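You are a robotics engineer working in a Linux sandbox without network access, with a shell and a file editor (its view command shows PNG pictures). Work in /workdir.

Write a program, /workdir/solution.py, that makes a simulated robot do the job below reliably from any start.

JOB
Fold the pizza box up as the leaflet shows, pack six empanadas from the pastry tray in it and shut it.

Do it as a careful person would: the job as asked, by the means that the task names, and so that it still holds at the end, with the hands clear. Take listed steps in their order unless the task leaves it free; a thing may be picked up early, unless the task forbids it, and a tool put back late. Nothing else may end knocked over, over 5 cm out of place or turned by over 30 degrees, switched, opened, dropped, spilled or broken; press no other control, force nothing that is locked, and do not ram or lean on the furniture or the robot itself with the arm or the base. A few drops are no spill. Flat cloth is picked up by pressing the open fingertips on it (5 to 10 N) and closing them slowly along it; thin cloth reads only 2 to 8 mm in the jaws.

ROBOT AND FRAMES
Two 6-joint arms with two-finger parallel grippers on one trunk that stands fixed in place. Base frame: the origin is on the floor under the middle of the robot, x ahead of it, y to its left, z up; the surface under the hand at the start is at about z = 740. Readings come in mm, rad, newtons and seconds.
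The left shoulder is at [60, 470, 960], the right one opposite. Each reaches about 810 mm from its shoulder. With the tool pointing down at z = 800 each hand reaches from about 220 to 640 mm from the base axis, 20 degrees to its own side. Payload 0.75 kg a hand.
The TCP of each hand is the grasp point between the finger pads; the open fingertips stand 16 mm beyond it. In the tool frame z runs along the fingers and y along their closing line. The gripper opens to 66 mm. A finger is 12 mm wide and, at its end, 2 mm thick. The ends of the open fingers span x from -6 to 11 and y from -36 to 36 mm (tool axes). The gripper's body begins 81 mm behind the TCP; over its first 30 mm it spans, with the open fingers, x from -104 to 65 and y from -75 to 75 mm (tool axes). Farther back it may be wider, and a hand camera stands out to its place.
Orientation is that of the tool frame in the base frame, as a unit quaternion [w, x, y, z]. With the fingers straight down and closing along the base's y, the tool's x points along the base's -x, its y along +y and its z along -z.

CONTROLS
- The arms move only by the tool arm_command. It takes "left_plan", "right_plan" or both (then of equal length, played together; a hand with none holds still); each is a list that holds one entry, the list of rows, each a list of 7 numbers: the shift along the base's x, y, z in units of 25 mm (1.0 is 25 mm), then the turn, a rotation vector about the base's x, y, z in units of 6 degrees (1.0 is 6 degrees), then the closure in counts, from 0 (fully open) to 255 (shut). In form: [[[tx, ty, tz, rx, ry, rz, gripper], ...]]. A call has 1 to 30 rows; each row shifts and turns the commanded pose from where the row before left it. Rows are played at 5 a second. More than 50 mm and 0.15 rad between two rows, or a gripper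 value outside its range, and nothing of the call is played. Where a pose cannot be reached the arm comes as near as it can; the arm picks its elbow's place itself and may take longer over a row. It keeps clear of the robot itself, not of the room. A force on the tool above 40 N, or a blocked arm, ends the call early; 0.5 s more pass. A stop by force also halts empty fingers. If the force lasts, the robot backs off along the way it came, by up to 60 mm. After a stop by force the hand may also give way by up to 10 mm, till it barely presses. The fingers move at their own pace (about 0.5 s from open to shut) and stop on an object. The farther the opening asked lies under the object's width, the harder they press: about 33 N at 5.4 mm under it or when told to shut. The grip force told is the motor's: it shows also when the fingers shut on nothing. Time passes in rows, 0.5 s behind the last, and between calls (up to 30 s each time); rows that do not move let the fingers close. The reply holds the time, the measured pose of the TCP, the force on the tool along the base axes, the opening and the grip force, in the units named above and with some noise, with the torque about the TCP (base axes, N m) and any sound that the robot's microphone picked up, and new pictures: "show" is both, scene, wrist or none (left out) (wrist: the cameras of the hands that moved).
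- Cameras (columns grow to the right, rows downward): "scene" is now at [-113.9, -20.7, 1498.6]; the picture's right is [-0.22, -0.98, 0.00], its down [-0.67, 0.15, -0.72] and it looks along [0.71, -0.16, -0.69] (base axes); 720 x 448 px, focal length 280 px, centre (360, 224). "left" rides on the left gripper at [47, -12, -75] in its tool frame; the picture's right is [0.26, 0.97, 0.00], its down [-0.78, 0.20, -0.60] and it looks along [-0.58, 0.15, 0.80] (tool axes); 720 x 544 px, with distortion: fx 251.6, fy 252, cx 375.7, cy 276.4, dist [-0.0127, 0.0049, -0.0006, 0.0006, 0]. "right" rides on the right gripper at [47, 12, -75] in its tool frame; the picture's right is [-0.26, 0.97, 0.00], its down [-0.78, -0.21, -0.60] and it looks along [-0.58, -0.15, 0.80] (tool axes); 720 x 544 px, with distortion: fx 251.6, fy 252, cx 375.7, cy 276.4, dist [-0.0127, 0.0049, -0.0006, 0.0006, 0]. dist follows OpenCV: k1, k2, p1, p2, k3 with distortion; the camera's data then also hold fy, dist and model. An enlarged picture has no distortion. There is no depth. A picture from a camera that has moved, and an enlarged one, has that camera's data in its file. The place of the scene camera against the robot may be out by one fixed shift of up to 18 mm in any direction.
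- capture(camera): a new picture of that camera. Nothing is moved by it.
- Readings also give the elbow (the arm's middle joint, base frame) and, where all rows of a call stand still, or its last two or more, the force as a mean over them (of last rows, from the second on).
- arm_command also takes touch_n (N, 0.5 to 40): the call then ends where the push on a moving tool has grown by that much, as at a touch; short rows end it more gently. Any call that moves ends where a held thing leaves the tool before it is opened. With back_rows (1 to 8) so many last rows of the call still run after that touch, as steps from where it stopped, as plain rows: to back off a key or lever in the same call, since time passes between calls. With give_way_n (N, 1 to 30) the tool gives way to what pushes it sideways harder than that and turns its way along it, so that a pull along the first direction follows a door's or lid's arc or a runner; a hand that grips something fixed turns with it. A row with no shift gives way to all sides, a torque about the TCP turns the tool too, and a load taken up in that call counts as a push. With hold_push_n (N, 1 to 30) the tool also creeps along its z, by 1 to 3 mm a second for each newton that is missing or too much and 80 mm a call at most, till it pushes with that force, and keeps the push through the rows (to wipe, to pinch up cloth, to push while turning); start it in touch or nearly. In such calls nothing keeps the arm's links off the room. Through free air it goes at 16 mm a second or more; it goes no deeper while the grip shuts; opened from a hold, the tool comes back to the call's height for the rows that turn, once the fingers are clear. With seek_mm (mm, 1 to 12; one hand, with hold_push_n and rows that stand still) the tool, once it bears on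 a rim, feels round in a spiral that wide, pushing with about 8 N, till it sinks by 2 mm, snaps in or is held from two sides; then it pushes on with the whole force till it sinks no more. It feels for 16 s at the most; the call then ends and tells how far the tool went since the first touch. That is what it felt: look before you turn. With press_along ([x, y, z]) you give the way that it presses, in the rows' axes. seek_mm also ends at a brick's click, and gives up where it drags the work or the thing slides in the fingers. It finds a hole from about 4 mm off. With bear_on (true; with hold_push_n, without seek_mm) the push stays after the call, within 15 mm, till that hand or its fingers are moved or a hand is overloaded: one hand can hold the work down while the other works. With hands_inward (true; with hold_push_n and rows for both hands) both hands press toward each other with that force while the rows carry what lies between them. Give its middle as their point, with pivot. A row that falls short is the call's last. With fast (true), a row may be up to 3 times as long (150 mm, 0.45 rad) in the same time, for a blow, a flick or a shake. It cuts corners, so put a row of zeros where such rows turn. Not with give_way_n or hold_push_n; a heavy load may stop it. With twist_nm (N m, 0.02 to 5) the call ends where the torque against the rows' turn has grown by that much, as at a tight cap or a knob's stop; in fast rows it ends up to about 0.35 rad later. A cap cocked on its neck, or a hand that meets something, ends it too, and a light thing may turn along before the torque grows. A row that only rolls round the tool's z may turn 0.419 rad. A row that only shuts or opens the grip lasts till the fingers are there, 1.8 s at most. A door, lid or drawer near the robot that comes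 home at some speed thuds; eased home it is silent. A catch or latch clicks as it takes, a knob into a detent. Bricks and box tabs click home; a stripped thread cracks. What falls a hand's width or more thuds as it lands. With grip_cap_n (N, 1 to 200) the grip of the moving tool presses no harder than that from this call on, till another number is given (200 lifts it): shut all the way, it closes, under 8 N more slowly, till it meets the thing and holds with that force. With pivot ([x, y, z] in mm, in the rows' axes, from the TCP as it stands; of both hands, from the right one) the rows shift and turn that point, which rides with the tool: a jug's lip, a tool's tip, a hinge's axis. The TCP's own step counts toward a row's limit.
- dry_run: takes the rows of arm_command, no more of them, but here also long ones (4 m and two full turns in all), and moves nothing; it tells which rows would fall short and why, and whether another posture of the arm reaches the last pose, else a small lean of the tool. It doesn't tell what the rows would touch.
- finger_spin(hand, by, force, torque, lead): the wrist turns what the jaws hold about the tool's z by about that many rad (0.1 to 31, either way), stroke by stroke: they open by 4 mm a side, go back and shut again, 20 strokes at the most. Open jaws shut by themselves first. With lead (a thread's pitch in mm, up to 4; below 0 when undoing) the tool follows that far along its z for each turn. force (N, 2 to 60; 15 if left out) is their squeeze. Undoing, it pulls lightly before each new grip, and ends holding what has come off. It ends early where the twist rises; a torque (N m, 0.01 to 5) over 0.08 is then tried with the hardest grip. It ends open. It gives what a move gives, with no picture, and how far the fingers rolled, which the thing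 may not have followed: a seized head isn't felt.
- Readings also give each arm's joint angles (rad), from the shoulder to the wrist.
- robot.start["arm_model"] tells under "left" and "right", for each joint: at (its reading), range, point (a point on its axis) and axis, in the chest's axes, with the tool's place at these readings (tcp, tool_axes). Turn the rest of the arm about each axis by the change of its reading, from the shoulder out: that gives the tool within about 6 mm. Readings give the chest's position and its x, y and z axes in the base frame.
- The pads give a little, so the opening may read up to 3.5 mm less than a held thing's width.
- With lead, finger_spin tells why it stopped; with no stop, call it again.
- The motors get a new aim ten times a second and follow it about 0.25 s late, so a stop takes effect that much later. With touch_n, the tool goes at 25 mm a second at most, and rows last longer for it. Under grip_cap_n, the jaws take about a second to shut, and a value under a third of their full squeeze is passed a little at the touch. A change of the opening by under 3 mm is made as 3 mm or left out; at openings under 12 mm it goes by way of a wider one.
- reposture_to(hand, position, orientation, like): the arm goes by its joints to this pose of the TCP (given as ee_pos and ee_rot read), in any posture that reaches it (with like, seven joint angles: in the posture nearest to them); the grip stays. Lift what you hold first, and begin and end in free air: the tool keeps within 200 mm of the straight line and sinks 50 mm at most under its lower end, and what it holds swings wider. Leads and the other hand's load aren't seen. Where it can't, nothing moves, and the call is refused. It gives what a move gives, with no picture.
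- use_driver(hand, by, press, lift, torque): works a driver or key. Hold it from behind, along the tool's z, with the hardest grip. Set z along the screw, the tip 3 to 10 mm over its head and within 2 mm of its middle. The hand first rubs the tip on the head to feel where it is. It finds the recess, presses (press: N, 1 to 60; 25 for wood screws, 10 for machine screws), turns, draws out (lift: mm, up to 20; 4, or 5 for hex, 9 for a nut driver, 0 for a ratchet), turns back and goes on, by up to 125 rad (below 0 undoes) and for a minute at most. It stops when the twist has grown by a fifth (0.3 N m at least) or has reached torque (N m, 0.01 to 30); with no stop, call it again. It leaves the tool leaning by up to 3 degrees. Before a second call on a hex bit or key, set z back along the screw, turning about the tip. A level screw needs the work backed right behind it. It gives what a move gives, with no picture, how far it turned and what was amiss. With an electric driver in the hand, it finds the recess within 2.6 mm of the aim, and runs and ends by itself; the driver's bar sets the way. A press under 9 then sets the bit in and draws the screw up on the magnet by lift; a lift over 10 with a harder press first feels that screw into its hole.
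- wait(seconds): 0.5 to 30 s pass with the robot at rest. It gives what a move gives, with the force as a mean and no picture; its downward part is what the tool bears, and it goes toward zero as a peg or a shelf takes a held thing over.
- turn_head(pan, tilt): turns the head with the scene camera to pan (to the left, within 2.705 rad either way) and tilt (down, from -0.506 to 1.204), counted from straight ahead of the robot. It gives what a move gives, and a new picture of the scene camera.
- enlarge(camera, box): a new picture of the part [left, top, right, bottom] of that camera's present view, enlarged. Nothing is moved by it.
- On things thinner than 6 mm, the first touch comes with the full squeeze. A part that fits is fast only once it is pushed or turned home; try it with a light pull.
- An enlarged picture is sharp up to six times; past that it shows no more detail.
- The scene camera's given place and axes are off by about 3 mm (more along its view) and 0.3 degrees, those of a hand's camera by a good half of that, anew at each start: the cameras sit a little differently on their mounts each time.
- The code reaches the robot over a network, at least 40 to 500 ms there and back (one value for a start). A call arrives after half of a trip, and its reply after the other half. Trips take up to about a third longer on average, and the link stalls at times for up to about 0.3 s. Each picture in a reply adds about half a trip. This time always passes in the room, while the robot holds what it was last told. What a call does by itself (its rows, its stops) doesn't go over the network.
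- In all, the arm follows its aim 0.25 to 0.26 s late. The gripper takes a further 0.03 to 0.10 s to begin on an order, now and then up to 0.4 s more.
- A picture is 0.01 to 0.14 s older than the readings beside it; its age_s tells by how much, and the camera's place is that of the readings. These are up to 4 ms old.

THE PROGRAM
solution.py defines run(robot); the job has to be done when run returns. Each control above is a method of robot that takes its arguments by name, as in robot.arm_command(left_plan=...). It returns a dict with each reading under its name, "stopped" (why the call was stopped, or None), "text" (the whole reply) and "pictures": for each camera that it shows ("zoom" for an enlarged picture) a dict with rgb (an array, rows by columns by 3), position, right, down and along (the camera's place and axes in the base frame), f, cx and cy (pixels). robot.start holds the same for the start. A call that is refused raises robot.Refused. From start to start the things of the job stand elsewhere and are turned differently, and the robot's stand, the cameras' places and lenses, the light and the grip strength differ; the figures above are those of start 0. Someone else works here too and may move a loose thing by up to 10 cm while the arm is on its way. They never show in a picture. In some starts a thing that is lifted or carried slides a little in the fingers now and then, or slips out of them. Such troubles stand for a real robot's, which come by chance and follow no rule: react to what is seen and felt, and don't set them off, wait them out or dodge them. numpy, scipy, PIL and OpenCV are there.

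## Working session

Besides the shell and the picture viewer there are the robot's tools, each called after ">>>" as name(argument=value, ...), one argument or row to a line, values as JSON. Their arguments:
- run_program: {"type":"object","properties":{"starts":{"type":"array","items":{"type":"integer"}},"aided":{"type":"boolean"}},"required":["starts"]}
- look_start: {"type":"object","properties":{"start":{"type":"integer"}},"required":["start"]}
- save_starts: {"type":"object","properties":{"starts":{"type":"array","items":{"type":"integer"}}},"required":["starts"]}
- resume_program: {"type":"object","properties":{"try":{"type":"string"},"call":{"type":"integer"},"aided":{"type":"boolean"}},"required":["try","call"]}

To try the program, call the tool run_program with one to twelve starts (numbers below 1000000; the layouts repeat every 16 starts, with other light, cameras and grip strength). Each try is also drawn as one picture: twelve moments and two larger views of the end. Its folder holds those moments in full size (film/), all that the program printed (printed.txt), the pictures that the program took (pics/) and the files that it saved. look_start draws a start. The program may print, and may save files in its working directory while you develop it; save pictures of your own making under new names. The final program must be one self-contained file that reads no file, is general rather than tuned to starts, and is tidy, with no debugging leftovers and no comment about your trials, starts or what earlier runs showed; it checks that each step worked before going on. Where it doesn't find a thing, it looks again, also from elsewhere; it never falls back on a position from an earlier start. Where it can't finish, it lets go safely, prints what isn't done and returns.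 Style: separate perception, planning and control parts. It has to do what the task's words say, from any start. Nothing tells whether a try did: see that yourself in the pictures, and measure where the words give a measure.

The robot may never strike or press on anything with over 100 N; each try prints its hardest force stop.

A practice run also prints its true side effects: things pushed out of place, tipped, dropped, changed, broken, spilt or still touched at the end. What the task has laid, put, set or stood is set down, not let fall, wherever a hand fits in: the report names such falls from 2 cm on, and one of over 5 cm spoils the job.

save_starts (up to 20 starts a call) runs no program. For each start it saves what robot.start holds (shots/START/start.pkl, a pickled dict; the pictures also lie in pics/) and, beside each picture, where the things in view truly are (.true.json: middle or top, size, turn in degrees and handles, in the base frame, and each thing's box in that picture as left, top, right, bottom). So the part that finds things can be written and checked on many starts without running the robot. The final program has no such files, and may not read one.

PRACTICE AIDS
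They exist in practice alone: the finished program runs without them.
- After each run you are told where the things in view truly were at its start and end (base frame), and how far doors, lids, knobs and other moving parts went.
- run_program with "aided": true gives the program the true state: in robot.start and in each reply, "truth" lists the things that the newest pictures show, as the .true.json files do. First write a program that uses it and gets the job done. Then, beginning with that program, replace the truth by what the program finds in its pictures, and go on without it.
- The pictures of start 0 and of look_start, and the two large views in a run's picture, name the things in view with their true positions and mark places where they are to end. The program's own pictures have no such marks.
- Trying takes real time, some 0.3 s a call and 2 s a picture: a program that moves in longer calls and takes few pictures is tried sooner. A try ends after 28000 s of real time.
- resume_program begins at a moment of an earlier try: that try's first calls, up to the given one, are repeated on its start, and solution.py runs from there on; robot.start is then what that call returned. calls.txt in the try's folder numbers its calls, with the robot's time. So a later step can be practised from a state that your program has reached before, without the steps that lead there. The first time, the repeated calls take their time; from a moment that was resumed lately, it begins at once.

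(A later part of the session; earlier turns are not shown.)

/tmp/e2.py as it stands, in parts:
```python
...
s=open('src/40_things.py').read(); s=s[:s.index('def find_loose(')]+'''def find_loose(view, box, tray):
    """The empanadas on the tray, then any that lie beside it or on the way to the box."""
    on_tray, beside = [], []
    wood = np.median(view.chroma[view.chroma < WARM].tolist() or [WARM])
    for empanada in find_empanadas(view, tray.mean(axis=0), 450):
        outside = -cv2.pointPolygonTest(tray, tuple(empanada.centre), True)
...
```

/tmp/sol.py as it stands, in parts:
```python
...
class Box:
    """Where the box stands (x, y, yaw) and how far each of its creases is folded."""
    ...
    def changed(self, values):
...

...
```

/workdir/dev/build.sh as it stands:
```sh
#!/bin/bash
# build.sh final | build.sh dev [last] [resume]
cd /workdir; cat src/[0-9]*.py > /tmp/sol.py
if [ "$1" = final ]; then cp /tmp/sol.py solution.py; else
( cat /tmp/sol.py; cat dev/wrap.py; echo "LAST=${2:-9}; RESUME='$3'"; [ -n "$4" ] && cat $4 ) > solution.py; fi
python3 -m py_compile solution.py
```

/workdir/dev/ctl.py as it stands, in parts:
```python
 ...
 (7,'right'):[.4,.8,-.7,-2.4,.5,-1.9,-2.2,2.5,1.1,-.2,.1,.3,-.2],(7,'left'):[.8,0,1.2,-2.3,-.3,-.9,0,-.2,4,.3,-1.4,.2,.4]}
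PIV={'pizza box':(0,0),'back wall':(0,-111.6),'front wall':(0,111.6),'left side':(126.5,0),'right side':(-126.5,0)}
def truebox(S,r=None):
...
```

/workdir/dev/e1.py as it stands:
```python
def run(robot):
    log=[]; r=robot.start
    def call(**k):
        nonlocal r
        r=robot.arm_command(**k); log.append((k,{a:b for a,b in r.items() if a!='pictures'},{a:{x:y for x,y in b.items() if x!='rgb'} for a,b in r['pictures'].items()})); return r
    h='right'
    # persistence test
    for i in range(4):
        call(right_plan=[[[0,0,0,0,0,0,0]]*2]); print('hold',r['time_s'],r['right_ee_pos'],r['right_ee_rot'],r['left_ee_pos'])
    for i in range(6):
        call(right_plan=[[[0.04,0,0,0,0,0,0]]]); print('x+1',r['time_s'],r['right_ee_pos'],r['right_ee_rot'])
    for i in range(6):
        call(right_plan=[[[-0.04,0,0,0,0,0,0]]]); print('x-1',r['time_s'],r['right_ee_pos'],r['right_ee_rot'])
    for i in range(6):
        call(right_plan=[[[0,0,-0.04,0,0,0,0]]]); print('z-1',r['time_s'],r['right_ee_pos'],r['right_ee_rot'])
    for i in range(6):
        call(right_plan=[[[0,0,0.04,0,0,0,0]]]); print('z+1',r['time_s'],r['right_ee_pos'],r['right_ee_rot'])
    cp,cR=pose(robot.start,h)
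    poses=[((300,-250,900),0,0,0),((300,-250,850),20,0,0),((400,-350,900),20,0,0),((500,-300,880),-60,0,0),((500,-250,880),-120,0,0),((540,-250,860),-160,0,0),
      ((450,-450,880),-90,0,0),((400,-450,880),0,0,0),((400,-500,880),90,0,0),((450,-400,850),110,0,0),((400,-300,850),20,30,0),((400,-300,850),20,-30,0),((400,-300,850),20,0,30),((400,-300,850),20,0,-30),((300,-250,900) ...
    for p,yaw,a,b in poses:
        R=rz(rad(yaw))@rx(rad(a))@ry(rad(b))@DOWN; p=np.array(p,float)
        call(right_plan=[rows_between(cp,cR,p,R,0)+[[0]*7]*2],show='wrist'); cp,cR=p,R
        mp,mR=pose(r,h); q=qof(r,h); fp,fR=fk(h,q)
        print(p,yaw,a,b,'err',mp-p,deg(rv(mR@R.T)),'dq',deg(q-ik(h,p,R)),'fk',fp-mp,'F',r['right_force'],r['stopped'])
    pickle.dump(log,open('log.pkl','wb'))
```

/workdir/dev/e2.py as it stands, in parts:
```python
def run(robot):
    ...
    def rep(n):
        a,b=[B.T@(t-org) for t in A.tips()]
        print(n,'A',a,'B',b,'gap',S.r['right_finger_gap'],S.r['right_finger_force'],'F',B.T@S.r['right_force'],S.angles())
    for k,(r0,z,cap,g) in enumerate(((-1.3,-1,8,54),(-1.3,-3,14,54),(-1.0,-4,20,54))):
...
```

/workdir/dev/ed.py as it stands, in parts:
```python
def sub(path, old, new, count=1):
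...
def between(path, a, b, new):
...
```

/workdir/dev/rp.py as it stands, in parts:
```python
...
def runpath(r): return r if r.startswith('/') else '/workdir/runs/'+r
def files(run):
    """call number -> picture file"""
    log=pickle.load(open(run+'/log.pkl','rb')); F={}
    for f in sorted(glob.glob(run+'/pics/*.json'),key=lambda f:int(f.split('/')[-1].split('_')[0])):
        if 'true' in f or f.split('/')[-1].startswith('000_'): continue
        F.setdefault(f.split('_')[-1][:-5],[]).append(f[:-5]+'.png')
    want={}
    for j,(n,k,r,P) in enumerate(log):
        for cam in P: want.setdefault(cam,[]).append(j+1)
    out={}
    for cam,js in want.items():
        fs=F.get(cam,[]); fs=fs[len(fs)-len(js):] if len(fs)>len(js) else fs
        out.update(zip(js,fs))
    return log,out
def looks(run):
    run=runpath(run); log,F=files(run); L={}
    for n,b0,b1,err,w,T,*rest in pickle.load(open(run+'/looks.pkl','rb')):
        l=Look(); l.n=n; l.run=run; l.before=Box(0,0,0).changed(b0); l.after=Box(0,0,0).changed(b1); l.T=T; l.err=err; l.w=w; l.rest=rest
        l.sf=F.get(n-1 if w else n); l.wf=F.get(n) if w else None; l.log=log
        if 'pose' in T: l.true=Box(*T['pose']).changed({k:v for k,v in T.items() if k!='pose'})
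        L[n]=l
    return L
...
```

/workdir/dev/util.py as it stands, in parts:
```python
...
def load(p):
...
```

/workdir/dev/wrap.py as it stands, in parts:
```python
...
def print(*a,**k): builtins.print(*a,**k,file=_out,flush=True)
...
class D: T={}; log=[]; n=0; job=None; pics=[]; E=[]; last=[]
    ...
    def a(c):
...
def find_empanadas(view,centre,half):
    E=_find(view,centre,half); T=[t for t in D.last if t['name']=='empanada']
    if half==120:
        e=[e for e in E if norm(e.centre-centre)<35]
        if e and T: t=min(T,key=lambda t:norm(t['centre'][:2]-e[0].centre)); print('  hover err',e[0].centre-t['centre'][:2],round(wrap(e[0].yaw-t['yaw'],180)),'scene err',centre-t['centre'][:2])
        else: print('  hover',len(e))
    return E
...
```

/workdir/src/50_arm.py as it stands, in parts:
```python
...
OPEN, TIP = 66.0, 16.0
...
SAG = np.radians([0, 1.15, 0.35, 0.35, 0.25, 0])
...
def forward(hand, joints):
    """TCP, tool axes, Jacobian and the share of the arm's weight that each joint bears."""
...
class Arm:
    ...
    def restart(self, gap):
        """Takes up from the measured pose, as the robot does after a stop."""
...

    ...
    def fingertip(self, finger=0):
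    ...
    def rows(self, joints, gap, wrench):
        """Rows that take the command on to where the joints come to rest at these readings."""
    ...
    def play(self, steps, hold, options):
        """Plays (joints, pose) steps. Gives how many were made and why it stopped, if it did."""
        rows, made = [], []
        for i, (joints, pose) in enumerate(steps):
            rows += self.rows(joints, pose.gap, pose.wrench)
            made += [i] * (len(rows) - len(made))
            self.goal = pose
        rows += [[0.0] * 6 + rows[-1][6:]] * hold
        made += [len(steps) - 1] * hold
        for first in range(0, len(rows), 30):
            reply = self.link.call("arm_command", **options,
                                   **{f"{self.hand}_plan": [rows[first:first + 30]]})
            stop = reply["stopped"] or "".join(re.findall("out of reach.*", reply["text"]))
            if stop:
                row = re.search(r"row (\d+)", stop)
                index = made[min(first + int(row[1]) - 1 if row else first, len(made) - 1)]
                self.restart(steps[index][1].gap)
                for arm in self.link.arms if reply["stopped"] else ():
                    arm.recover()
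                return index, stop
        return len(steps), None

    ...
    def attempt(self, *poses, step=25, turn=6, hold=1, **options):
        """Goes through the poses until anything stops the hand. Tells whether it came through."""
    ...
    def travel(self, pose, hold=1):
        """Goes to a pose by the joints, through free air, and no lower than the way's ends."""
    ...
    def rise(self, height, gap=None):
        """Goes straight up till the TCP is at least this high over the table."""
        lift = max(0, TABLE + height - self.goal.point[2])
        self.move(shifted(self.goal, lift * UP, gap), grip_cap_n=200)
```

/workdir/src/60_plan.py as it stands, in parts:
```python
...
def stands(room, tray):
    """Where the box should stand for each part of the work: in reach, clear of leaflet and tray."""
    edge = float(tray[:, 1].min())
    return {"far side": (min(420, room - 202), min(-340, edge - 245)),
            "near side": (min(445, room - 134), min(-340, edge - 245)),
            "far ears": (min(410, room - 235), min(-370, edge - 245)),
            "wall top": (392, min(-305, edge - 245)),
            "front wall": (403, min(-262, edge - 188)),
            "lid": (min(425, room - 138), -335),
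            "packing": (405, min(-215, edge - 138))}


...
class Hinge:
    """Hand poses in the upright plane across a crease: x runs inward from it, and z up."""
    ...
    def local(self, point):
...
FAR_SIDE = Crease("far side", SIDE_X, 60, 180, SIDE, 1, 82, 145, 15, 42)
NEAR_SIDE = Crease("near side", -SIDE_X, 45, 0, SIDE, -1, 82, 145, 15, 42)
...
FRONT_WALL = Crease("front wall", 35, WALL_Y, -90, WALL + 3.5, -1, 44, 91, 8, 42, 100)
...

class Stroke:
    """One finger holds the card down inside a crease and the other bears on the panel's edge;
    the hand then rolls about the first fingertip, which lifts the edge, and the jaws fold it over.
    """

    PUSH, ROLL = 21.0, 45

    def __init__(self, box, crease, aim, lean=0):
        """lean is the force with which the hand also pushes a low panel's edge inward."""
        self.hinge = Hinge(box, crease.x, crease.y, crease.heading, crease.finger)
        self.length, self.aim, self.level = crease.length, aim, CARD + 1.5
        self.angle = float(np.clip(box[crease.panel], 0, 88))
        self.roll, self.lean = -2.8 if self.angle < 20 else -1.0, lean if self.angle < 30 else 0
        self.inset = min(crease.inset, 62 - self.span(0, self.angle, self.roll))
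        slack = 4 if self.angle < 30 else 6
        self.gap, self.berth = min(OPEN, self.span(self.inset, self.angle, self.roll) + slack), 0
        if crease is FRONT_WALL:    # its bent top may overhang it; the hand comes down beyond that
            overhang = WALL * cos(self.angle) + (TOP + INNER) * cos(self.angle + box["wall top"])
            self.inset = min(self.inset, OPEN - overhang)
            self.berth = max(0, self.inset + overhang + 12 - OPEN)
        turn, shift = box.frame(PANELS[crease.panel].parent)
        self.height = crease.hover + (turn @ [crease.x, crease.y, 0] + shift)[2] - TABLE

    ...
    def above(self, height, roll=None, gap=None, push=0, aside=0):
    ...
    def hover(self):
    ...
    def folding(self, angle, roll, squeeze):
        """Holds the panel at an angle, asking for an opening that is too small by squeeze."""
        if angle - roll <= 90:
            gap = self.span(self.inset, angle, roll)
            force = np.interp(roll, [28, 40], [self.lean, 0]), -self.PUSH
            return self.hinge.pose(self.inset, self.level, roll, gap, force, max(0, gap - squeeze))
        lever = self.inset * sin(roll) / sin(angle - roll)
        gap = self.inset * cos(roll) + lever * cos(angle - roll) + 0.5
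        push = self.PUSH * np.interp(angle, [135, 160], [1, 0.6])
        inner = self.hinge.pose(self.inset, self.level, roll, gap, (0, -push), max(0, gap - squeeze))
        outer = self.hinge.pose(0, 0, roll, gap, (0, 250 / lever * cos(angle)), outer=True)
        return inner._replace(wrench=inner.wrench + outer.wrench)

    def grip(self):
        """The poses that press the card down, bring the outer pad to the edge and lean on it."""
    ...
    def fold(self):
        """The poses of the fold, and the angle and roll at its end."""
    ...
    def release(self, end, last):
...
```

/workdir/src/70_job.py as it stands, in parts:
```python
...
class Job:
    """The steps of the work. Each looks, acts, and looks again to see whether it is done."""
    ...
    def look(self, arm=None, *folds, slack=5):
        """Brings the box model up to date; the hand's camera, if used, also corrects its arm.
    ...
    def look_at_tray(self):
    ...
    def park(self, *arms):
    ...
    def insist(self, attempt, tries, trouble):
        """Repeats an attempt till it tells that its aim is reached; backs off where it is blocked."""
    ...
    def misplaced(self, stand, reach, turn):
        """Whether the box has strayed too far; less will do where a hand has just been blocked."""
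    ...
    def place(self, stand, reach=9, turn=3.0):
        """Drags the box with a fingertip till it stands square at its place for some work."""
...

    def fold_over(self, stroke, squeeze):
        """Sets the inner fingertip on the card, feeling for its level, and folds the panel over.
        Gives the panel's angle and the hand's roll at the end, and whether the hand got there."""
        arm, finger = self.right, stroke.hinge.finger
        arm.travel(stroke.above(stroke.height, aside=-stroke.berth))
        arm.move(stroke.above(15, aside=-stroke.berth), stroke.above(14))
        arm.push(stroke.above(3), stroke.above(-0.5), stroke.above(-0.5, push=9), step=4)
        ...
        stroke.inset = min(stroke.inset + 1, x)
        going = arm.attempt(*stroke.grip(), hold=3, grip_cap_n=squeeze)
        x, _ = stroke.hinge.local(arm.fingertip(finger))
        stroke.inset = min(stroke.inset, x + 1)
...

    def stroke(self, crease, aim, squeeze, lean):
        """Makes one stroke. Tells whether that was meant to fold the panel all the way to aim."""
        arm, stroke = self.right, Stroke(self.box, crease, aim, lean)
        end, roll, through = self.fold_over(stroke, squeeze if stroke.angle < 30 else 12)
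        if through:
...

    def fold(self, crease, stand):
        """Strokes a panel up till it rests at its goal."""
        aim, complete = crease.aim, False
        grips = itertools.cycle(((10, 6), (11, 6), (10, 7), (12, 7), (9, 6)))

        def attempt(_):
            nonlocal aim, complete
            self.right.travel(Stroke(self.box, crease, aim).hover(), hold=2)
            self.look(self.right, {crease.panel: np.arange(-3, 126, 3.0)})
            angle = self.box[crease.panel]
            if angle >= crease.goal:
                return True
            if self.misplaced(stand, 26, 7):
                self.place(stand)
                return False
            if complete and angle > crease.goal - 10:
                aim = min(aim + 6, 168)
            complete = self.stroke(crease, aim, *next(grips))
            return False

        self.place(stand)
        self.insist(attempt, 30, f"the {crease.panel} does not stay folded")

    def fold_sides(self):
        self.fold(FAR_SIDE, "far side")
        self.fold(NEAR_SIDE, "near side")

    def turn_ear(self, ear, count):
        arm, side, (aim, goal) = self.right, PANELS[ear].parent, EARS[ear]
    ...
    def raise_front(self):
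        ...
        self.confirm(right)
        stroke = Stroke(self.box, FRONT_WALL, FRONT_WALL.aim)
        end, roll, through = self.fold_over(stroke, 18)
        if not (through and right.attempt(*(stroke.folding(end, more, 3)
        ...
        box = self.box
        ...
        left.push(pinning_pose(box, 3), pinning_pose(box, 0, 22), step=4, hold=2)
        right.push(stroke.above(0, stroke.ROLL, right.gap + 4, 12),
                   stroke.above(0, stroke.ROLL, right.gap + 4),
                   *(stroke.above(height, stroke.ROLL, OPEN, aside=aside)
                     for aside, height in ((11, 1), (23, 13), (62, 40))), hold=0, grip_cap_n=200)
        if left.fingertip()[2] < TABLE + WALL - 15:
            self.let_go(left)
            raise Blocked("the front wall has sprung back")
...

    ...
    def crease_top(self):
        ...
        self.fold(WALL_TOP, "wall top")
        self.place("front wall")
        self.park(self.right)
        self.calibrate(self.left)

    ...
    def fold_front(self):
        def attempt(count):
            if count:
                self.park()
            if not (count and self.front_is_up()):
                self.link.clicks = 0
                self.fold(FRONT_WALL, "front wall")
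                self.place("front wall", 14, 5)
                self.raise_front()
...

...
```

```bash
cd /workdir/dev && cat > q6.py <<'E'
from rp import *
# strokes of the sides: fingertips in the true hinge frame
run=runpath(sys.argv[1]); log=pickle.load(open(run+'/log.pkl','rb')); job,T=pickle.load(open(run+'/ck1.pkl','rb')); a=job['right']
Ls=pickle.load(open(run+'/looks.pkl','rb'))
for n,b0,b1,err,w,T,folds,*_ in Ls:
    if not(w and len(folds)==1 and list(folds[0]) in (['far side'],['near side'])): continue
    nm=list(folds[0])[0]; c=FAR_SIDE if nm=='far side' else NEAR_SIDE
    if b1[nm]>20 or nm[0] not in sys.argv[2]: continue
    h=Hinge(Box(0,0,0).changed(b1),c.x,c.y,c.heading,c.finger); out=[n,nm[0],round(T[nm])]
    if log[n+1][0]!='arm_command': continue
    for j in (n+3,n+4,n+5):
        name,k,r,P=log[j-1]
        if name!='arm_command': continue
        a.link.readings=r
        i,o=h.local(a.fingertip(c.finger)),h.local(a.fingertip(-c.finger))
        tr={t['name'][10:]:t for t in r.get('truth',[])}; key='left side' if nm=='far side' else 'right side'
        out+=['| i%.1f,%.1f o%.1f,%.1f'%(*i,*o),'Fz%.0f'%r['right_force'][2],'f%.0f/%s'%(r['right_finger_force'],k.get('grip_cap_n','')),round(tr[key]['now']) if key in tr else '?']
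    print(*out)
E
python3 q6.py 106_start72 fn; echo; python3 q6.py 106_start65 fn;  python3 q6.py 106_start69 fn
```

```text
61 f 0 | i13.6,5.5 o-51.5,1.9 Fz13 f0/ 0 | i10.5,5.0 o-48.9,2.4 Fz23 f9/10 0 | i10.2,5.6 o-18.4,34.0 Fz21 f0/ 0
72 f 0 | i11.7,4.6 o-52.6,1.6 Fz19 f0/ 0 | i10.7,5.0 o-49.3,2.2 Fz27 f9/11 0 | i11.8,5.5 o-18.1,35.2 Fz25 f0/ 0
83 f 0 | i12.9,5.7 o-51.8,2.1 Fz13 f0/ 0 | i9.8,5.2 o-48.8,2.3 Fz23 f8/10 0 | i10.6,5.5 o-19.7,34.8 Fz22 f0/ 0
94 f 0 | i11.9,4.8 o-52.5,1.8 Fz14 f0/ 0 | i9.8,5.1 o-47.0,2.3 Fz25 f9/12 0 | i12.1,5.5 o-17.4,34.6 Fz25 f0/ 0
105 f 0 | i12.0,4.8 o-52.7,1.6 Fz16 f0/ 0 | i12.5,5.0 o-47.6,2.1 Fz25 f8/9 0 | i12.4,5.5 o-16.7,34.0 Fz21 f0/ 1
116 f 1 | i13.6,5.2 o-51.1,1.9 Fz14 f0/ 1 | i14.4,5.1 o-46.3,2.2 Fz21 f10/10 1 | i12.1,5.7 o-18.4,35.7 Fz16 f0/ 18
127 f 18 | i15.0,5.1 o-50.4,2.0 Fz10 f0/ 18 | i14.1,5.1 o-44.6,2.4 Fz24 f10/11 18 | i13.6,6.4 o-16.8,36.5 Fz18 f9/ 64
206 n 0 | i10.8,5.5 o-55.0,2.3 Fz37 f0/ 0 | i7.3,5.2 o-55.2,2.4 Fz8 f1/10 0 | i11.9,84.3 o-53.6,83.5 Fz-3 f0/200 0
214 n 0 | i10.0,5.6 o-54.8,2.5 Fz20 f0/ 0 | i3.4,5.3 o-48.3,2.9 Fz5 f2/11 0 | i0.7,5.6 o-27.9,34.0 Fz12 f0/ 0
225 n 0 | i9.6,5.1 o-56.2,2.4 Fz17 f0/ 0 | i9.4,5.1 o-42.1,2.7 Fz5 f0/10 0 | i8.9,5.6 o-21.4,35.4 Fz11 f0/ 0
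236 n 0 | i10.1,5.6 o-55.7,2.6 Fz11 f0/ 0 | i7.2,5.2 o-43.2,2.6 Fz3 f0/12 0 | i5.6,6.0 o-24.8,35.7 Fz10 f0/ 0
247 n 0 | i8.3,5.2 o-57.2,2.5 Fz18 f0/ 0 | i7.5,5.1 o-49.3,2.4 Fz19 f7/9 0 | i9.6,6.0 o-20.9,35.0 Fz16 f0/ 0
267 n 0 | i12.1,5.5 o-53.7,2.3 Fz17 f0/ 0 | i8.6,5.3 o-44.9,2.7 Fz12 f3/10 0 | i8.4,6.1 o-21.5,35.3 Fz14 f0/ 0
278 n 0 | i11.0,5.2 o-54.8,2.4 Fz19 f0/ 0 | i9.8,5.3 o-42.3,2.8 Fz12 f4/11 0 | i9.3,6.1 o-20.5,35.4 Fz10 f0/ 0
289 n 0 | i12.2,5.4 o-53.2,2.2 Fz20 f0/ 0 | i9.5,5.1 o-44.1,2.5 Fz8 f2/10 0 | i9.3,6.1 o-20.9,35.5 Fz12 f0/ 0
300 n 0 | i9.8,5.3 o-56.0,2.4 Fz15 f0/ 0 | i6.1,5.2 o-45.6,2.5 Fz14 f4/12 0 | i4.6,5.3 o-25.5,34.7 Fz14 f0/ 0
320 n 0 | i9.4,5.5 o-56.5,2.5 Fz22 f0/ 0 | i6.4,5.2 o-51.5,2.5 Fz18 f5/9 0 | i7.3,6.0 o-23.1,35.2 Fz13 f0/ 0
331 n 0 | i12.7,5.8 o-53.2,2.5 Fz27 f1/ 0 | i10.1,5.3 o-43.8,2.5 Fz11 f2/10 0 | i9.6,6.0 o-20.4,35.1 Fz15 f0/ 0
342 n 0 | i13.3,6.2 o-52.1,2.7 Fz16 f0/ 0 | i10.0,5.1 o-51.1,2.4 Fz22 f7/11 0 | i11.4,6.2 o-19.3,35.9 Fz13 f0/ 1
353 n 1 | i9.9,5.3 o-55.9,2.4 Fz18 f0/ 1 | i7.8,5.1 o-45.1,2.5 Fz12 f5/10 0 | i8.8,6.1 o-22.1,36.3 Fz16 f0/ 3
364 n 3 | i9.3,5.4 o-56.5,2.6 Fz15 f0/ 3 | i10.0,5.4 o-40.4,2.7 Fz5 f1/12 3 | i8.4,6.1 o-26.6,25.4 Fz7 f0/ 7
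373 n 7 | i25.4,17.6 o25.4,17.6 Fz2 f18/ 7 | i25.7,2.3 o25.7,2.3 Fz6 f18/ 7
389 n 7 | i13.0,5.9 o-52.4,2.4 Fz16 f0/ 7 | i8.9,5.3 o-44.4,2.6 Fz4 f1/9 7 | i9.2,5.7 o-20.0,34.1 Fz10 f0/ 9
400 n 8 | i11.2,5.3 o-54.3,2.4 Fz23 f0/ 8 | i8.7,5.2 o-50.2,2.5 Fz20 f8/10 8 | i1.7,5.9 o-30.0,38.4 Fz22 f9/ 57

56 f 0 | i11.2,5.0 o-53.7,1.9 Fz18 f0/ 0 | i10.7,5.0 o-49.2,2.2 Fz25 f9/10 0 | i11.5,5.3 o-19.1,35.2 Fz6 f0/ 21
65 f 21 | i15.2,5.2 o-49.4,2.3 Fz17 f0/ 21 | i13.7,5.0 o-44.2,2.2 Fz27 f10/11 21 | i14.0,6.0 o-14.7,34.3 Fz20 f10/ 71
119 n 0 | i10.0,5.0 o-55.0,2.2 Fz23 f0/ 0 | i10.2,5.0 o-47.8,2.2 Fz14 f9/10 0 | i5.8,5.9 o-24.6,35.1 Fz7 f0/ 20
128 n 20 | i14.3,5.6 o-50.9,2.2 Fz23 f0/ 20 | i11.5,5.0 o-39.7,2.2 Fz4 f1/11 20 | i8.7,6.5 o-20.0,35.3 Fz15 f10/ 70
47 f 0 | i11.8,6.2 o-53.2,3.1 Fz16 f0/ 0 | i9.4,6.0 o-50.7,3.4 Fz25 f9/10 0 | i11.0,5.9 o-20.1,36.0 Fz5 f0/ 20
56 f 20 | i15.3,6.1 o-49.0,3.0 Fz19 f0/ 20 | i13.5,6.0 o-43.7,3.4 Fz24 f9/11 20 | i14.2,6.8 o-14.8,35.7 Fz18 f9/ 70
138 n 0 | i11.3,5.8 o-54.6,2.7 Fz21 f0/ 0 | i8.6,5.6 o-44.6,2.9 Fz7 f4/10 0 | i4.7,5.9 o-24.1,34.4 Fz10 f0/ 14
149 n 13 | i10.0,5.7 o-55.5,3.0 Fz19 f0/ 13 | i9.1,5.7 o-45.5,3.1 Fz13 f9/11 13 | i3.6,6.5 o-26.8,37.8 Fz19 f9/ 63
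```

```bash
cd /workdir && python3 - <<'E'
import sys; sys.path.insert(0,'dev')
from ed import *
sub('p','''            "front wall": (403, min(-262, edge - 188)),''','''            "front wall": (403, min(-262, edge - 212)),
            "both hands": (403, min(-262, edge - 188)),''')
sub('j','''        self.place("front wall")
        self.park(self.right)''','''        self.place("both hands")
        self.park(self.right)''')
sub('j','self.place("front wall", 14, 5)','self.place("both hands", 14, 5)')
sub('j','''        right.push(stroke.above(0, stroke.ROLL, right.gap + 4, 12),
                   stroke.above(0, stroke.ROLL, right.gap + 4),
                   *(stroke.above(height, stroke.ROLL, OPEN, aside=aside)
                     for aside, height in ((11, 1), (23, 13), (62, 40))), hold=0, grip_cap_n=200)
''','''        right.push(stroke.above(0, stroke.ROLL, right.gap + 4, 12),
                   stroke.above(0, stroke.ROLL, right.gap + 4),
                   stroke.above(1, stroke.ROLL, OPEN, aside=3), hold=2, grip_cap_n=200)
        right.push(*(stroke.above(height, stroke.ROLL, OPEN, aside=aside)
                     for aside, height in ((9, 6), (23, 17), (62, 42))), hold=0)
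''')
sub('j','''        def attempt(_):
            nonlocal aim, complete
            self.right.travel(''','''        def attempt(count):
            nonlocal aim, complete
            if count % 8 == 7:
                self.park()
                self.look_at_tray()
                self.place(stand)
            self.right.travel(''')
sub('j','self.insist(attempt, 30, f"the {crease.panel}','self.insist(attempt, 48, f"the {crease.panel}')
E
cat > dev/z1.py <<'E'
def _x(job):
    job.box=job.box.changed({'x':444.,'y':-341.,'yaw':1.,'far side':86.}); job.right.restart(OPEN)
    job.right.command = forward('right', job.right.joints - SAG * forward('right', job.right.joints)[3])[:2]
    for push,sq,lean in TRIALS:
        job.right.travel(Stroke(job.box, NEAR_SIDE, 145).hover(), hold=2)
        job.look(job.right, {'near side': np.arange(-3, 126, 3.0)})
        if job.box['near side']>12: break
        if job.misplaced('near side',26,7): job.place('near side'); job.right.travel(Stroke(job.box, NEAR_SIDE, 145).hover(), hold=2); job.look(job.right)
        Stroke.PUSH=push; n=len(D.log); job.stroke(NEAR_SIDE,145,sq,lean)
        print('TRIAL',push,sq,lean,[(round(r['right_force'][2]),r['right_finger_gap'],round(r['right_finger_force'])) for _,_,r,_ in D.log[n+2:n+5]],D.T['near side'])
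Job.steps=lambda s:[('',None),('x',lambda:_x(s))]
E
(echo "TRIALS=[(27,12,7)]*4"; cat dev/z1.py) > dev/z2.py; bash dev/build.sh dev 1 /workdir/runs/106_start72/ck0.pkl dev/z2.py; sed -n 203,208p runs/106_start72/calls.txt | cut -c1-100
```

```text
203 454.3 s enlarge
204 461.2 s arm_command
205 461.4 s enlarge
206 461.7 s capture
207 463.9 s arm_command
208 465.6 s arm_command
```

>>> resume_program(
  try="106_start72",
  call=204,
  aided=true,
)

```text
start 72: the program ran to its end; ended at 537 s after 39 calls; force stops 0; side effects: none; picture: runs/107_start72/film.png
truly, at the start (base frame, mm): pizza box middle [361.0, -353.0, 741.0], turned -178.0 degrees; empanada middle [468.0, 103.0, 758.0], turned -85.0 degrees; pizza box inside top [361.0, -354.0, 743.0], turned -178.0 degrees; empanada middle [392.0, -17.0, 758.0], turned -84.0 degrees; empanada middle [302.0, 94.0, 758.0], turned -83.0 degrees; empanada middle [385.0, 99.0, 758.0], turned -89.0 degrees; empanada middle [475.0, -13.0, 758.0], turned -91.0 degrees; empanada middle [309.0, -22.0, 758.0], turned -90.0 degrees; pizza box front wall middle [356.0, -216.0, 741.0], turned to -0.0 degrees (shut 90.0, open 0.0); pastry tray middle [389.0, 41.0, 746.0], turned -87.0 degrees; pizza box wall top middle [355.0, -189.0, 741.0], turned to -0.0 degrees (shut 90.0, open 0.0); pizza box inner wall middle [354.0, -161.0, 741.0], turned to 0.0 degrees (shut 90.0, open 0.0); pizza box left front ear middle [507.0, -210.0, 741.0], turned to 0.0 degrees (shut 90.0, open 0.0); pizza box right front ear middle [205.0, -221.0, 741.0], turned to 0.0 degrees (shut 90.0, open 0.0); pizza box left side middle [512.0, -347.0, 741.0], turned to 0.0 degrees (shut 90.0, open 0.0); pizza box right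 side middle [210.0, -358.0, 741.0], turned to 0.0 degrees (shut 90.0, open 0.0)
truly, at the end (base frame, mm): pizza box middle [452.0, -337.0, 742.0], turned -179.0 degrees; empanada middle [468.0, 103.0, 758.0], turned -85.0 degrees; pizza box inside top [452.0, -339.0, 743.0], turned -179.0 degrees; empanada middle [392.0, -17.0, 758.0], turned -84.0 degrees; empanada middle [302.0, 94.0, 758.0], turned -83.0 degrees; empanada middle [385.0, 99.0, 758.0], turned -89.0 degrees; empanada middle [475.0, -13.0, 758.0], turned -91.0 degrees; empanada middle [309.0, -22.0, 758.0], turned -90.0 degrees; pizza box right side middle [304.0, -339.0, 753.0], turned to 27.1 degrees (shut 90.0, open 0.0); pizza box right front ear middle [302.0, -202.0, 753.0], turned to 0.1 degrees (shut 90.0, open 0.0); pizza box right back ear middle [306.0, -475.0, 753.0], turned to 0.1 degrees (shut 90.0, open 0.0); pizza box front wall middle [450.0, -201.0, 742.0], turned to 0.0 degrees (shut 90.0, open 0.0); pizza box wall top middle [450.0, -173.0, 742.0], turned to -0.0 degrees (shut 90.0, open 0.0); pizza box inner wall middle [449.0, -146.0, 742.0], turned to 0.0 degrees (shut 90.0, open 0.0); pizza box back wall middle [454.0, -473.0, 741.0], turned to -0.0 degrees (shut 90.0, open 0.0); pizza box left side middle [581.0, -335.0, 766.0], turned to 85.3 degrees (shut 90.0, open 0.0)
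truly, parts that move: pizza box front wall turns from 90 (shut) to 0 (open) degrees: -0 at the start, -0 to 0.2 on the way, 0 at the end; pizza box wall top turns from 90 (shut) to 0 (open) degrees: -0 at the start, -0 to -0 on the way, -0 at the end; pizza box inner wall turns from 90 (shut) to 0 (open) degrees: 0 at the start, 0 to 0 on the way, 0 at the end; pizza box left front ear turns from 90 (shut) to 0 (open) degrees: 0 at the start, -17.9 to 0.1 on the way, -4.7 at the end; pizza box right front ear turns from 90 (shut) to 0 (open) degrees: 0 at the start, 0 to 0.1 on the way, 0.1 at the end; pizza box left side turns from 90 (shut) to 0 (open) degrees: 0 at the start, 0 to 143.7 on the way, 85.3 at the end; pizza box right side turns from 90 (shut) to 0 (open) degrees: 0 at the start, 0 to 54.3 on the way, 27.1 at the end; pizza box lid turns from 90 (shut) to 0 (open) degrees: 0 at the start, 0 to 0 on the way, 0 at the end
```

```bash
cd /workdir && grep -v "look#\|stroke " runs/$(ls runs | tail -1)/out.txt | cut -c1-200
```

```text
== x
TRIAL 27 12 7 [(20, 65.5, 0), (21, 57.2, 11), (19, 41.0, 0)] 0.0
TRIAL 27 12 7 [(20, 65.5, 0), (9, 54.4, 5), (16, 40.7, 0)] 5.6
TRIAL 27 12 7 [(14, 65.2, 0), (21, 58.3, 10), (25, 45.4, 13)] 27.1
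CK1 call 37 t 536 real 105 fs=85 ns=27 [ 451.8 -337.     1. ]
DONE ([], [])
END real 106 cpu 6
```

```bash
cd /workdir && (echo "TRIALS=[(32,14,7)]*4"; cat dev/z1.py) > dev/z2.py; bash dev/build.sh dev 1 /workdir/runs/106_start72/ck0.pkl dev/z2.py
```

```text
(no output)
```

>>> resume_program(
  try="106_start72",
  call=204,
  aided=true,
)

```text
start 72: the program ran to its end; ended at 511 s after 28 calls; force stops 1, the hardest at 46 N; side effects: none; picture: runs/108_start72/film.png
truly, at the start (base frame, mm): pizza box middle [361.0, -353.0, 741.0], turned -178.0 degrees; empanada middle [468.0, 103.0, 758.0], turned -85.0 degrees; pizza box inside top [361.0, -354.0, 743.0], turned -178.0 degrees; empanada middle [392.0, -17.0, 758.0], turned -84.0 degrees; empanada middle [302.0, 94.0, 758.0], turned -83.0 degrees; empanada middle [385.0, 99.0, 758.0], turned -89.0 degrees; empanada middle [475.0, -13.0, 758.0], turned -91.0 degrees; empanada middle [309.0, -22.0, 758.0], turned -90.0 degrees; pizza box front wall middle [356.0, -216.0, 741.0], turned to -0.0 degrees (shut 90.0, open 0.0); pastry tray middle [389.0, 41.0, 746.0], turned -87.0 degrees; pizza box wall top middle [355.0, -189.0, 741.0], turned to -0.0 degrees (shut 90.0, open 0.0); pizza box inner wall middle [354.0, -161.0, 741.0], turned to 0.0 degrees (shut 90.0, open 0.0); pizza box left front ear middle [507.0, -210.0, 741.0], turned to 0.0 degrees (shut 90.0, open 0.0); pizza box right front ear middle [205.0, -221.0, 741.0], turned to 0.0 degrees (shut 90.0, open 0.0); pizza box left side middle [512.0, -347.0, 741.0], turned to 0.0 degrees (shut 90.0, open 0.0); pizza box right side middle [210.0, -358.0, 741.0], turned to 0.0 degrees (shut 90.0, open 0.0)
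truly, at the end (base frame, mm): pizza box middle [461.0, -332.0, 742.0], turned -179.0 degrees; empanada middle [468.0, 103.0, 758.0], turned -85.0 degrees; pizza box inside top [461.0, -334.0, 743.0], turned -179.0 degrees; empanada middle [392.0, -17.0, 758.0], turned -84.0 degrees; empanada middle [302.0, 94.0, 758.0], turned -83.0 degrees; empanada middle [385.0, 99.0, 758.0], turned -89.0 degrees; empanada middle [475.0, -13.0, 758.0], turned -91.0 degrees; empanada middle [309.0, -22.0, 758.0], turned -90.0 degrees; pizza box right side middle [313.0, -334.0, 754.0], turned to 29.3 degrees (shut 90.0, open 0.0); pizza box right front ear middle [311.0, -197.0, 753.0], turned to -0.2 degrees (shut 90.0, open 0.0); pizza box right back ear middle [314.0, -470.0, 753.0], turned to -0.1 degrees (shut 90.0, open 0.0); pizza box front wall middle [459.0, -196.0, 742.0], turned to 0.2 degrees (shut 90.0, open 0.0); pizza box wall top middle [458.0, -168.0, 742.0], turned to 0.1 degrees (shut 90.0, open 0.0); pizza box inner wall middle [458.0, -141.0, 742.0], turned to 0.2 degrees (shut 90.0, open 0.0); pizza box back wall middle [462.0, -469.0, 741.0], turned to -0.0 degrees (shut 90.0, open 0.0); pizza box left side middle [589.0, -331.0, 766.0], turned to 85.1 degrees (shut 90.0, open 0.0)
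truly, parts that move: pizza box front wall turns from 90 (shut) to 0 (open) degrees: -0 at the start, -0 to 0.3 on the way, 0.2 at the end; pizza box wall top turns from 90 (shut) to 0 (open) degrees: -0 at the start, -0 to 0.2 on the way, 0.1 at the end; pizza box inner wall turns from 90 (shut) to 0 (open) degrees: 0 at the start, 0 to 0.2 on the way, 0.2 at the end; pizza box left front ear turns from 90 (shut) to 0 (open) degrees: 0 at the start, 0 to 0 on the way, 0 at the end; pizza box right front ear turns from 90 (shut) to 0 (open) degrees: 0 at the start, -0.2 to 0.1 on the way, -0.2 at the end; pizza box left side turns from 90 (shut) to 0 (open) degrees: 0 at the start, 0 to 85.4 on the way, 85.1 at the end; pizza box right side turns from 90 (shut) to 0 (open) degrees: 0 at the start, 0 to 58.6 on the way, 29.3 at the end; pizza box right back ear turns from 90 (shut) to 0 (open) degrees: 0 at the start, -0.1 to 0.1 on the way, -0.1 at the end
```

```bash
cd /workdir && grep -v "look#\|stroke " runs/$(ls runs | tail -1)/out.txt | cut -c1-200
```

```text
== x
   stop#10 right hand): the force on the tool passed its limit at 46 N  stroke:1653
TRIAL 32 14 7 [(21, 65.9, 0), (28, 59.0, 14), (25, 38.2, 0)] 10.8
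TRIAL 32 14 7 [(26, 63.7, 1), (25, 59.4, 14), (32, 45.0, 13)] 29.3
CK1 call 26 t 511 real 70 fs=85 ns=29 [ 460.6 -332.4    0.7]
DONE ([], [])
END real 72 cpu 4
```

```bash
cd /workdir && python3 - <<'E'
import sys; sys.path.insert(0,'dev')
from ed import *
sub('p','''

class Stroke:''','''
# How hard a stroke presses the card down, squeezes the panel's edge, and pushes that inward.
# A panel that lies low takes more than one that stands, and the more the stiffer the card is.
Effort = namedtuple("Effort", "press squeeze lean")
EASY = Effort(21, 12, 0)
EFFORTS = (Effort(21, 10.5, 6), Effort(24, 11, 6), Effort(27, 12, 7), Effort(28, 13, 7),
           Effort(31, 14, 7))


class Stroke:''')
sub('p','''    PUSH, ROLL = 21.0, 45

    def __init__(self, box, crease, aim, lean=0):
        """lean is the force with which the hand also pushes a low panel's edge inward."""
''','''    ROLL = 45

    def __init__(self, box, crease, aim, effort=EASY):
        self.press, self.squeeze, self.lean = effort
''')
sub('p','''        self.roll, self.lean = -2.8 if self.angle < 20 else -1.0, lean if self.angle < 30 else 0
''','''        self.roll = -2.8 if self.angle < 20 else -1.0
''')
sub('p','self.PUSH','self.press',4)
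sub('j','def fold_over(self, stroke, squeeze):','def fold_over(self, stroke):')
sub('j','hold=3, grip_cap_n=squeeze)\n        x, _ = stroke','hold=3, grip_cap_n=stroke.squeeze)\n        x, _ = stroke')
sub('j','def stroke(self, crease, aim, squeeze, lean):','def stroke(self, crease, aim, effort):')
sub('j','''Stroke(self.box, crease, aim, lean)
        end, roll, through = self.fold_over(stroke, squeeze if stroke.angle < 30 else 12)''','''Stroke(self.box, crease, aim, effort)
        end, roll, through = self.fold_over(stroke)''')
sub('j','''        stroke = Stroke(self.box, FRONT_WALL, FRONT_WALL.aim)
        end, roll, through = self.fold_over(stroke, 18)''','''        stroke = Stroke(self.box, FRONT_WALL, FRONT_WALL.aim, EASY._replace(squeeze=18))
        end, roll, through = self.fold_over(stroke)''')
between('j','    def fold(self, crease, stand):','    def fold_sides(self):','''    def fold(self, crease, stand):
        """Strokes a panel up till it rests at its goal."""
        aim, complete, last, stalls = crease.aim, False, -np.inf, 0

        def attempt(count):
            nonlocal aim, complete, last, stalls
            if count % 8 == 7:
                self.park()
                self.look_at_tray()
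                self.place(stand)
            self.right.travel(Stroke(self.box, crease, aim).hover(), hold=2)
            self.look(self.right, {crease.panel: np.arange(-3, 126, 3.0)})
            angle = self.box[crease.panel]
            if angle >= crease.goal:
                return True
            if self.misplaced(stand, 26, 7):
                self.place(stand)
                return False
            if complete and angle > crease.goal - 10:
                aim = min(aim + 6, 168)
            last, stalls = angle, stalls + int(angle < last + 8)
            complete = self.stroke(crease, aim, EFFORTS[stalls % len(EFFORTS)] if angle < 30 else EASY)
            return False

        self.place(stand)
        self.insist(attempt, 48, f"the {crease.panel} does not stay folded")

''')
E
grep -n "PUSH" src/*.py; for s in 64 65 66 67 68 69 72 73 74 75; do echo $s $(grep -c "^  stroke far side" runs/106_start$s/out.txt) $(grep -c "^  stroke near side" runs/106_start$s/out.txt) $(grep -c "^  stroke wall top" runs/106_start$s/out.txt) $(grep -c "^  stroke front" runs/106_start$s/out.txt) $(grep -c "^  stroke flap" runs/106_start$s/out.txt) $(grep -c "^  stroke far wing" runs/106_start$s/out.txt) $(grep -c "^  stroke near wing" runs/106_start$s/out.txt) raised $(grep -c "^  raised" runs/106_start$s/out.txt) lifted $(grep -c "^  lifted" runs/106_start$s/out.txt) forked $(grep -c "^  forked" runs/106_start$s/out.txt) carry $(grep "^  carry" runs/106_start$s/out.txt | sed 's/  carry \(.\)[a-z]* \[[^]]*\] \(.\).*/\1\2/' | tr '\n' ' ') over $(grep -c "^  over" runs/106_start$s/out.txt); done
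```

```text
64 5 4 7 3 2 2 3 raised 1 lifted 2 forked 2 carry rT lT rF rF rF rF rT lT rT lT rT lT rT lT rT over 1
65 4 4 7 3 2 2 2 raised 1 lifted 2 forked 2 carry rT lT rT lT rT lT rT lT rT lT rT over 1
66 6 4 6 3 2 2 3 raised 1 lifted 2 forked 2 carry rT rT lT rT lT rT lT rT lT rF rF rF rT over 1
67 4 6 5 3 3 2 3 raised 2 lifted 2 forked 2 carry rT lT rT lT rT lT rT lT rT lT rT over 1
68 4 4 6 3 2 2 2 raised 1 lifted 2 forked 2 carry rT lF lT rT lF lF lT rT lT rT lT rT lT rT over 1
69 5 6 5 3 2 2 2 raised 1 lifted 2 forked 2 carry rT rT rT rT lT rT lT rT over 1
72 10 18 5 4 3 2 3 raised 2 lifted 2 forked 2 carry rT rT rT rF rT rT lT rT over 1
73 5 7 6 3 2 3 2 raised 1 lifted 2 forked 2 carry rT rT rF rT rT rT lT rF rT lT rT over 1
74 5 4 5 3 2 2 2 raised 1 lifted 2 forked 2 carry rT rT lF rT lT rT lT rT lT rT over 1
75 4 5 4 2 2 2 2 raised 1 lifted 2 forked 2 carry rT lT rT lT rT lT rT lT rT lT rT over 1
```

```bash
cd /workdir && for s in 64 66 68 72 73 74; do echo == $s; grep -A400 '^CK6' runs/106_start$s/out.txt | grep -v "look#\|packed" | sed 's/ scene err.*//; s/ (\[.*//; s/ lean / /; s/  hover err/ H/; s/  lower/ L/; s/  grip [a-z]* [.0-9]*/ G/' | tr -d '\n' | sed 's/\(True\|False\)/\1\n/g' | grep -A1 False | tr -s ' '; done
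```

```text
== 64
 H [-9. 4.4] 1 L 48.9/33 xy[1.6 3.7] carry right [348.7 112.6] False
 H [-8.7 4.3] 0 L 42.5/33 xy[1.3 2.5] carry right [349.1 112.6] False
 H [-9. 4.9] 0 L 30.0/24 xy[1.6 3.2] carry right [348.6 111.8] False
 H [-9. 4.5] 0 L 43.4/33 xy[2.5 2. ] carry right [348.6 112.7] False
 H [-8.9 4.5] 1 L 5.3/7 xy[1.4 1.4] G 45.0 [ 0.7 20. ] L -4.3/-12 xy[-0.3 0.4] carry right [348.7 112.6] True
== 66
 H [ 2.8 -3.3] 0 L -2.6/-6 xy[2.3 0.9] G 0.0 [ 3.6 15.6] carry right [321.3 112.1] False
 H [ 3.3 -0.1] -1 L 9.6/3 xy[1.7 1.2] G 40.8 [ 4.6 31.6] carry right [384.1 137.8] False
 H [ 3.4 -1. ] -2 L 11.0/6 xy[2.7 1.9] G 39.6 [ 4.5 31.6] stop#1133 held bring:1912 carry right [386.3 137.7] False
 H [ 2.8 -0.9] -1 L 3.6/4 xy[-0.7 -0.8] G 44.5 [ 5.4 31.4] L 5.5/0 xy[1.5 0.6] carry right [386.8 135.8] True
== 68
 hover 0 carry left [497.3 56.4] False
 H [11. 3.2] 0 L -4.2/-9 xy[ 0.3 -0.5] G 44.2 [0. 0.] L -3.9/-9 xy[1. 1.] carry left [448.1 72.4] True
--
 H [9.5 0.8] 1 L 13.3/6 xy[ 2.5 -0.8] carry left [584.2 48.2] False
 H [9.6 0.2] 1 L 7.4/0 xy[-0.7 -0.5] G 42.2 [ 8.6 -30.6] stop#850 held bring:1912 carry left [584.2 48.1] False
 H [10.2 0.3] -1 L 3.8/0 xy[ 0.5 -0.1] G 45.1 [ 6.4 -31.2] L 3.2/-3 xy[ 4. -1.9] carry left [575. 46.] True
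== 72
 H [ 5.2 -4. ] 1 L 29.2/24 xy[2.1 1.6] carry right [480.7 -16.3] False
 H [ 5.9 -3.6] 1 L -2.5/-6 xy[1.2 0.6] G 44.6 [ 0. 16.] L -2.4/-6 xy[0.8 2.3] carry right [481.4 -16.5] True
== 73
 H [-4.2 5.8] 2 L 14.8/6 xy[2.1 2.7] carry right [327.1 152.7] False
 H [-4.1 4.9] 1 L -3.3/-9 xy[0.8 0.8] G 45.1 [ 1.8 27.9] L -1.9/-6 xy[1.5 0.1] carry right [326.9 152.6] True
--
 H [-5.4 3.7] 2 L 43.3/33 xy[0.1 2.5] carry right [287.1 36. ] False
 H [-5. 2.8] 2 L -2.7/-6 xy[ 0.5 -0.5] G 45.0 [ 0. -0.] L -1.3/-6 xy[0.7 1.3] carry right [286.8 37.4] True
== 74
 hover 0 carry left [350.8 117.2] False
 H [4.7 1.5] 1 L -0.7/-3 xy[1.7 0.9] G 44.6 [16. -0.] L -1.2/-6 xy[1.1 0.6] carry right [398.2 45.5] True
```

```bash
cd /workdir && grep -A40 '^CK6' runs/106_start64/out.txt | grep "look#\|lower\|!!" | cut -c1-60 | head -20; cd dev; python3 - <<'E'
from rp import *
log=pickle.load(open(runpath('106_start64')+'/log.pkl','rb'))
print([j+1 for j,(n,k,r,P) in enumerate(log) if n=='capture' and k['camera']=='right' and 780<j<900])
E
```

```text
  look#734 404,-215,1 e[-8.9  2.3  0. ] s0.66  bw=18/19 l=-1
  lower -1.7/-6 xy[1.1 1.1]
  lower -3.4/-6 xy[1.2 0.3]
  look#770 406,-218,1 e[-8.9  2.7  0. ] s0.66  bw=18/18 l=-1
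  lower -4.3/-9 xy[ 0.1 -0.1]
  lower -4.5/-9 xy[ 1.7 -2. ]
  look#812 406,-218,1 e[-9.   2.4  0.1] s0.65  bw=18/18 l=-1
  lower 48.9/33 xy[1.6 3.7]
  look#828 406,-218,1 e[-9.   2.5  0.1] s0.67  bw=18/18 l=-1
  lower 42.5/33 xy[1.3 2.5]
  look#844 406,-218,1 e[-8.9  2.5  0.1] s0.65  bw=18/18 l=-1
  lower 30.0/24 xy[1.6 3.2]
  look#862 406,-218,1 e[-9.   2.6  0.1] s0.66  bw=18/18 l=-1
  lower 43.4/33 xy[2.5 2. ]
  look#878 406,-218,1 e[-8.9  2.3  0.1] s0.67  bw=18/18 l=-1
  lower 5.3/7 xy[1.4 1.4]
[814, 818, 830, 834, 846, 850, 864, 868, 880, 884]
```

```bash
cd /workdir/dev; python3 - <<'E'
from rp import *
def show(run,a,b):
    log=pickle.load(open(runpath(run)+'/log.pkl','rb'))
    for j in range(a-1,b):
        n,k,r,P=log[j]
        if n!='arm_command': continue
        h='left' if 'left_plan' in k else 'right'; rows=np.array(k[h+'_plan'][0])
        print(j+1,h[0],len(rows),'cmd',(rows[:,:3].sum(0)*25).round(1),'pos',np.array(r[h+'_ee_pos']),'F',np.array(r[h+'_force']).round().astype(int),'q',np.degrees(np.delete(r[h+'_joint angles'],2)).round(1),'OOR' if 'out of reach' in r['text'] else '')
show('106_start64',817,823); print(); show('106_start64',835,839); print(); show('106_start64',851,857);print(); show('106_start64',885,893)
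E
```

```text
817 r 10 cmd [-29.9  59.  -46.1] pos [355.4 120.1 830.1] F [ -6 -10   0] q [ 60.8  61.   36.4   9.6  62.  150.8] 
819 r 2 cmd [-3.5 -4.4  8.4] pos [350.1 112.8 815.4] F [ 4  5 -1] q [ 61.2  61.2  38.3   8.7  62.2 152.2] 
820 r 3 cmd [-0.4  2.6 -9.3] pos [349.8 114.6 808.2] F [ 6  9 -1] q [ 61.3  60.5  41.4   8.8  58.4 151.6] 
821 r 2 cmd [ 1.7  2.3 -5.2] pos [350.3 115.8 807.6] F [-2 -2  0] q [ 61.3  60.5  41.6   9.   57.6 151.5] 
822 r 2 cmd [  1.1   1.  -10.6] pos [353.  120.5 813. ] F [-5 -9  2] q [ 61.3  60.6  40.7   9.   57.1 151.4] 
823 r 3 cmd [ 0.   0.  16.9] pos [352.8 121.7 822.7] F [-4 -7  0] q [ 61.3  60.5  39.    9.   59.1 151.5] 

835 r 2 cmd [ 0.  -3.8  2.6] pos [353.  118.5 831.7] F [4 6 1] q [ 61.4  60.4  36.9   8.   62.5 153.1] 
836 r 3 cmd [ -3.3  -3.7 -25.9] pos [347.8 113.1 803.3] F [4 7 0] q [ 61.4  60.7  41.7   9.1  58.5 151.8] 
837 r 2 cmd [ 4.   3.7 -0.3] pos [350.4 116.4 807.2] F [-4 -7  0] q [ 61.4  60.7  41.4   8.9  57.6 152.2] 
838 r 2 cmd [  1.4   0.3 -10.1] pos [353.  119.1 806.7] F [0 2 1] q [ 61.4  60.7  41.6   8.7  56.1 152.1] 
839 r 3 cmd [ 0.   0.  10.5] pos [352.1 116.8 805.4] F [-4 -5 -1] q [ 61.4  60.7  41.7   8.5  56.7 152.2] 

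851 r 2 cmd [-2.2 -3.7 -3.2] pos [350.8 115.6 828.4] F [4 6 0] q [ 61.4  60.1  38.1   8.1  62.3 153. ] 
852 r 3 cmd [ -1.    0.6 -22.2] pos [349.1 116.5 811.4] F [2 5 0] q [ 61.4  60.3  41.2   9.1  58.3 152.3] 
853 r 2 cmd [ 2.3  0.9 -8.4] pos [350.8 116.3 806.7] F [-5 -8  1] q [ 61.4  60.8  41.2   8.7  57.7 152.3] 
854 r 2 cmd [ 0.6  1.  -9.6] pos [351.6 116.9 796.9] F [-4 -7  1] q [ 61.4  61.9  40.9   8.7  56.9 152.3] 
855 r 2 cmd [-0.2  0.4 -6. ] pos [352.5 120.2 795.2] F [0 1 2] q [ 61.4  62.1  41.    9.   55.5 151.6] 
856 r 2 cmd [ 0. -0. -3.] pos [352.9 120.4 794.2] F [1 2 1] q [ 61.4  62.2  41.1   9.   55.2 151.5] 
857 r 3 cmd [0. 0. 7.] pos [351.3 118.9 791.2] F [2 6 0] q [ 61.4  62.5  41.    9.   55.8 151.5] 

885 r 2 cmd [-1.7 -1.   0.9] pos [352.6 116.5 837.1] F [-2 -6  0] q [ 61.2  59.5  37.9   8.4  62.6 152. ] 
886 r 3 cmd [ -2.5  -0.7 -30.9] pos [351.  117.6 813.6] F [1 2 2] q [ 61.4  60.5  40.4   8.7  58.6 151.8] 
887 r 2 cmd [  0.7  -0.7 -10.6] pos [348.7 116.5 799.8] F [-4 -6  0] q [ 61.3  61.3  41.6   9.6  57.  151.1] 
888 r 2 cmd [ 2.9  0.4 -2.8] pos [350.8 116.1 795.6] F [-6 -9  2] q [ 61.3  62.   40.9   8.9  57.2 151.1] 
889 r 2 cmd [ 0.8  0.8 -6. ] pos [352.4 118.3 793. ] F [1 1 2] q [ 61.3  62.5  40.4   9.2  56.6 151.1] 
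890 r 2 cmd [-0.8 -1.4 -6. ] pos [352.9 117.2 788.5] F [2 2 2] q [ 61.2  62.8  40.8   9.   56.  151.1] 
891 r 2 cmd [-1.3 -0.4 -6. ] pos [351.2 115.4 779.1] F [-3 -1  1] q [ 61.2  63.4  41.3   9.2  55.5 150.6] 
892 r 2 cmd [ 0.3  1.4 -6. ] pos [350.4 114.2 771.6] F [-3 -7  1] q [ 61.2  64.1  41.3   9.3  55.2 150.6] 
893 r 2 cmd [ 1.1  2.5 -2. ] pos [352.9 118.  769.5] F [3 4 1] q [ 61.3  64.2  41.9   9.4  52.9 150.8] 
```

```bash
cd /workdir && rm -rf src_109; cp -r src src_109; bash dev/build.sh dev 8; cd dev && python3 -c "
from rp import *
b=Box(400,-300,0); s=Stroke(b,FAR_SIDE,145,EFFORTS[1]); s.grip(); p,e,l=s.fold(); s.release(e,l); print(e,l, stands(600,np.array([[0,-80.]])))"; df -h /workdir | tail -1
```

```text
58.79285301860774 45 {'far side': (398, -340), 'near side': (445, -340), 'far ears': (365, -370), 'wall top': (392, -325.0), 'front wall': (403, -292.0), 'both hands': (403, -268.0), 'lid': (425, -335), 'packing': (405, -218.0)}
/dev/vda        252G   12G   70G  14% /
```

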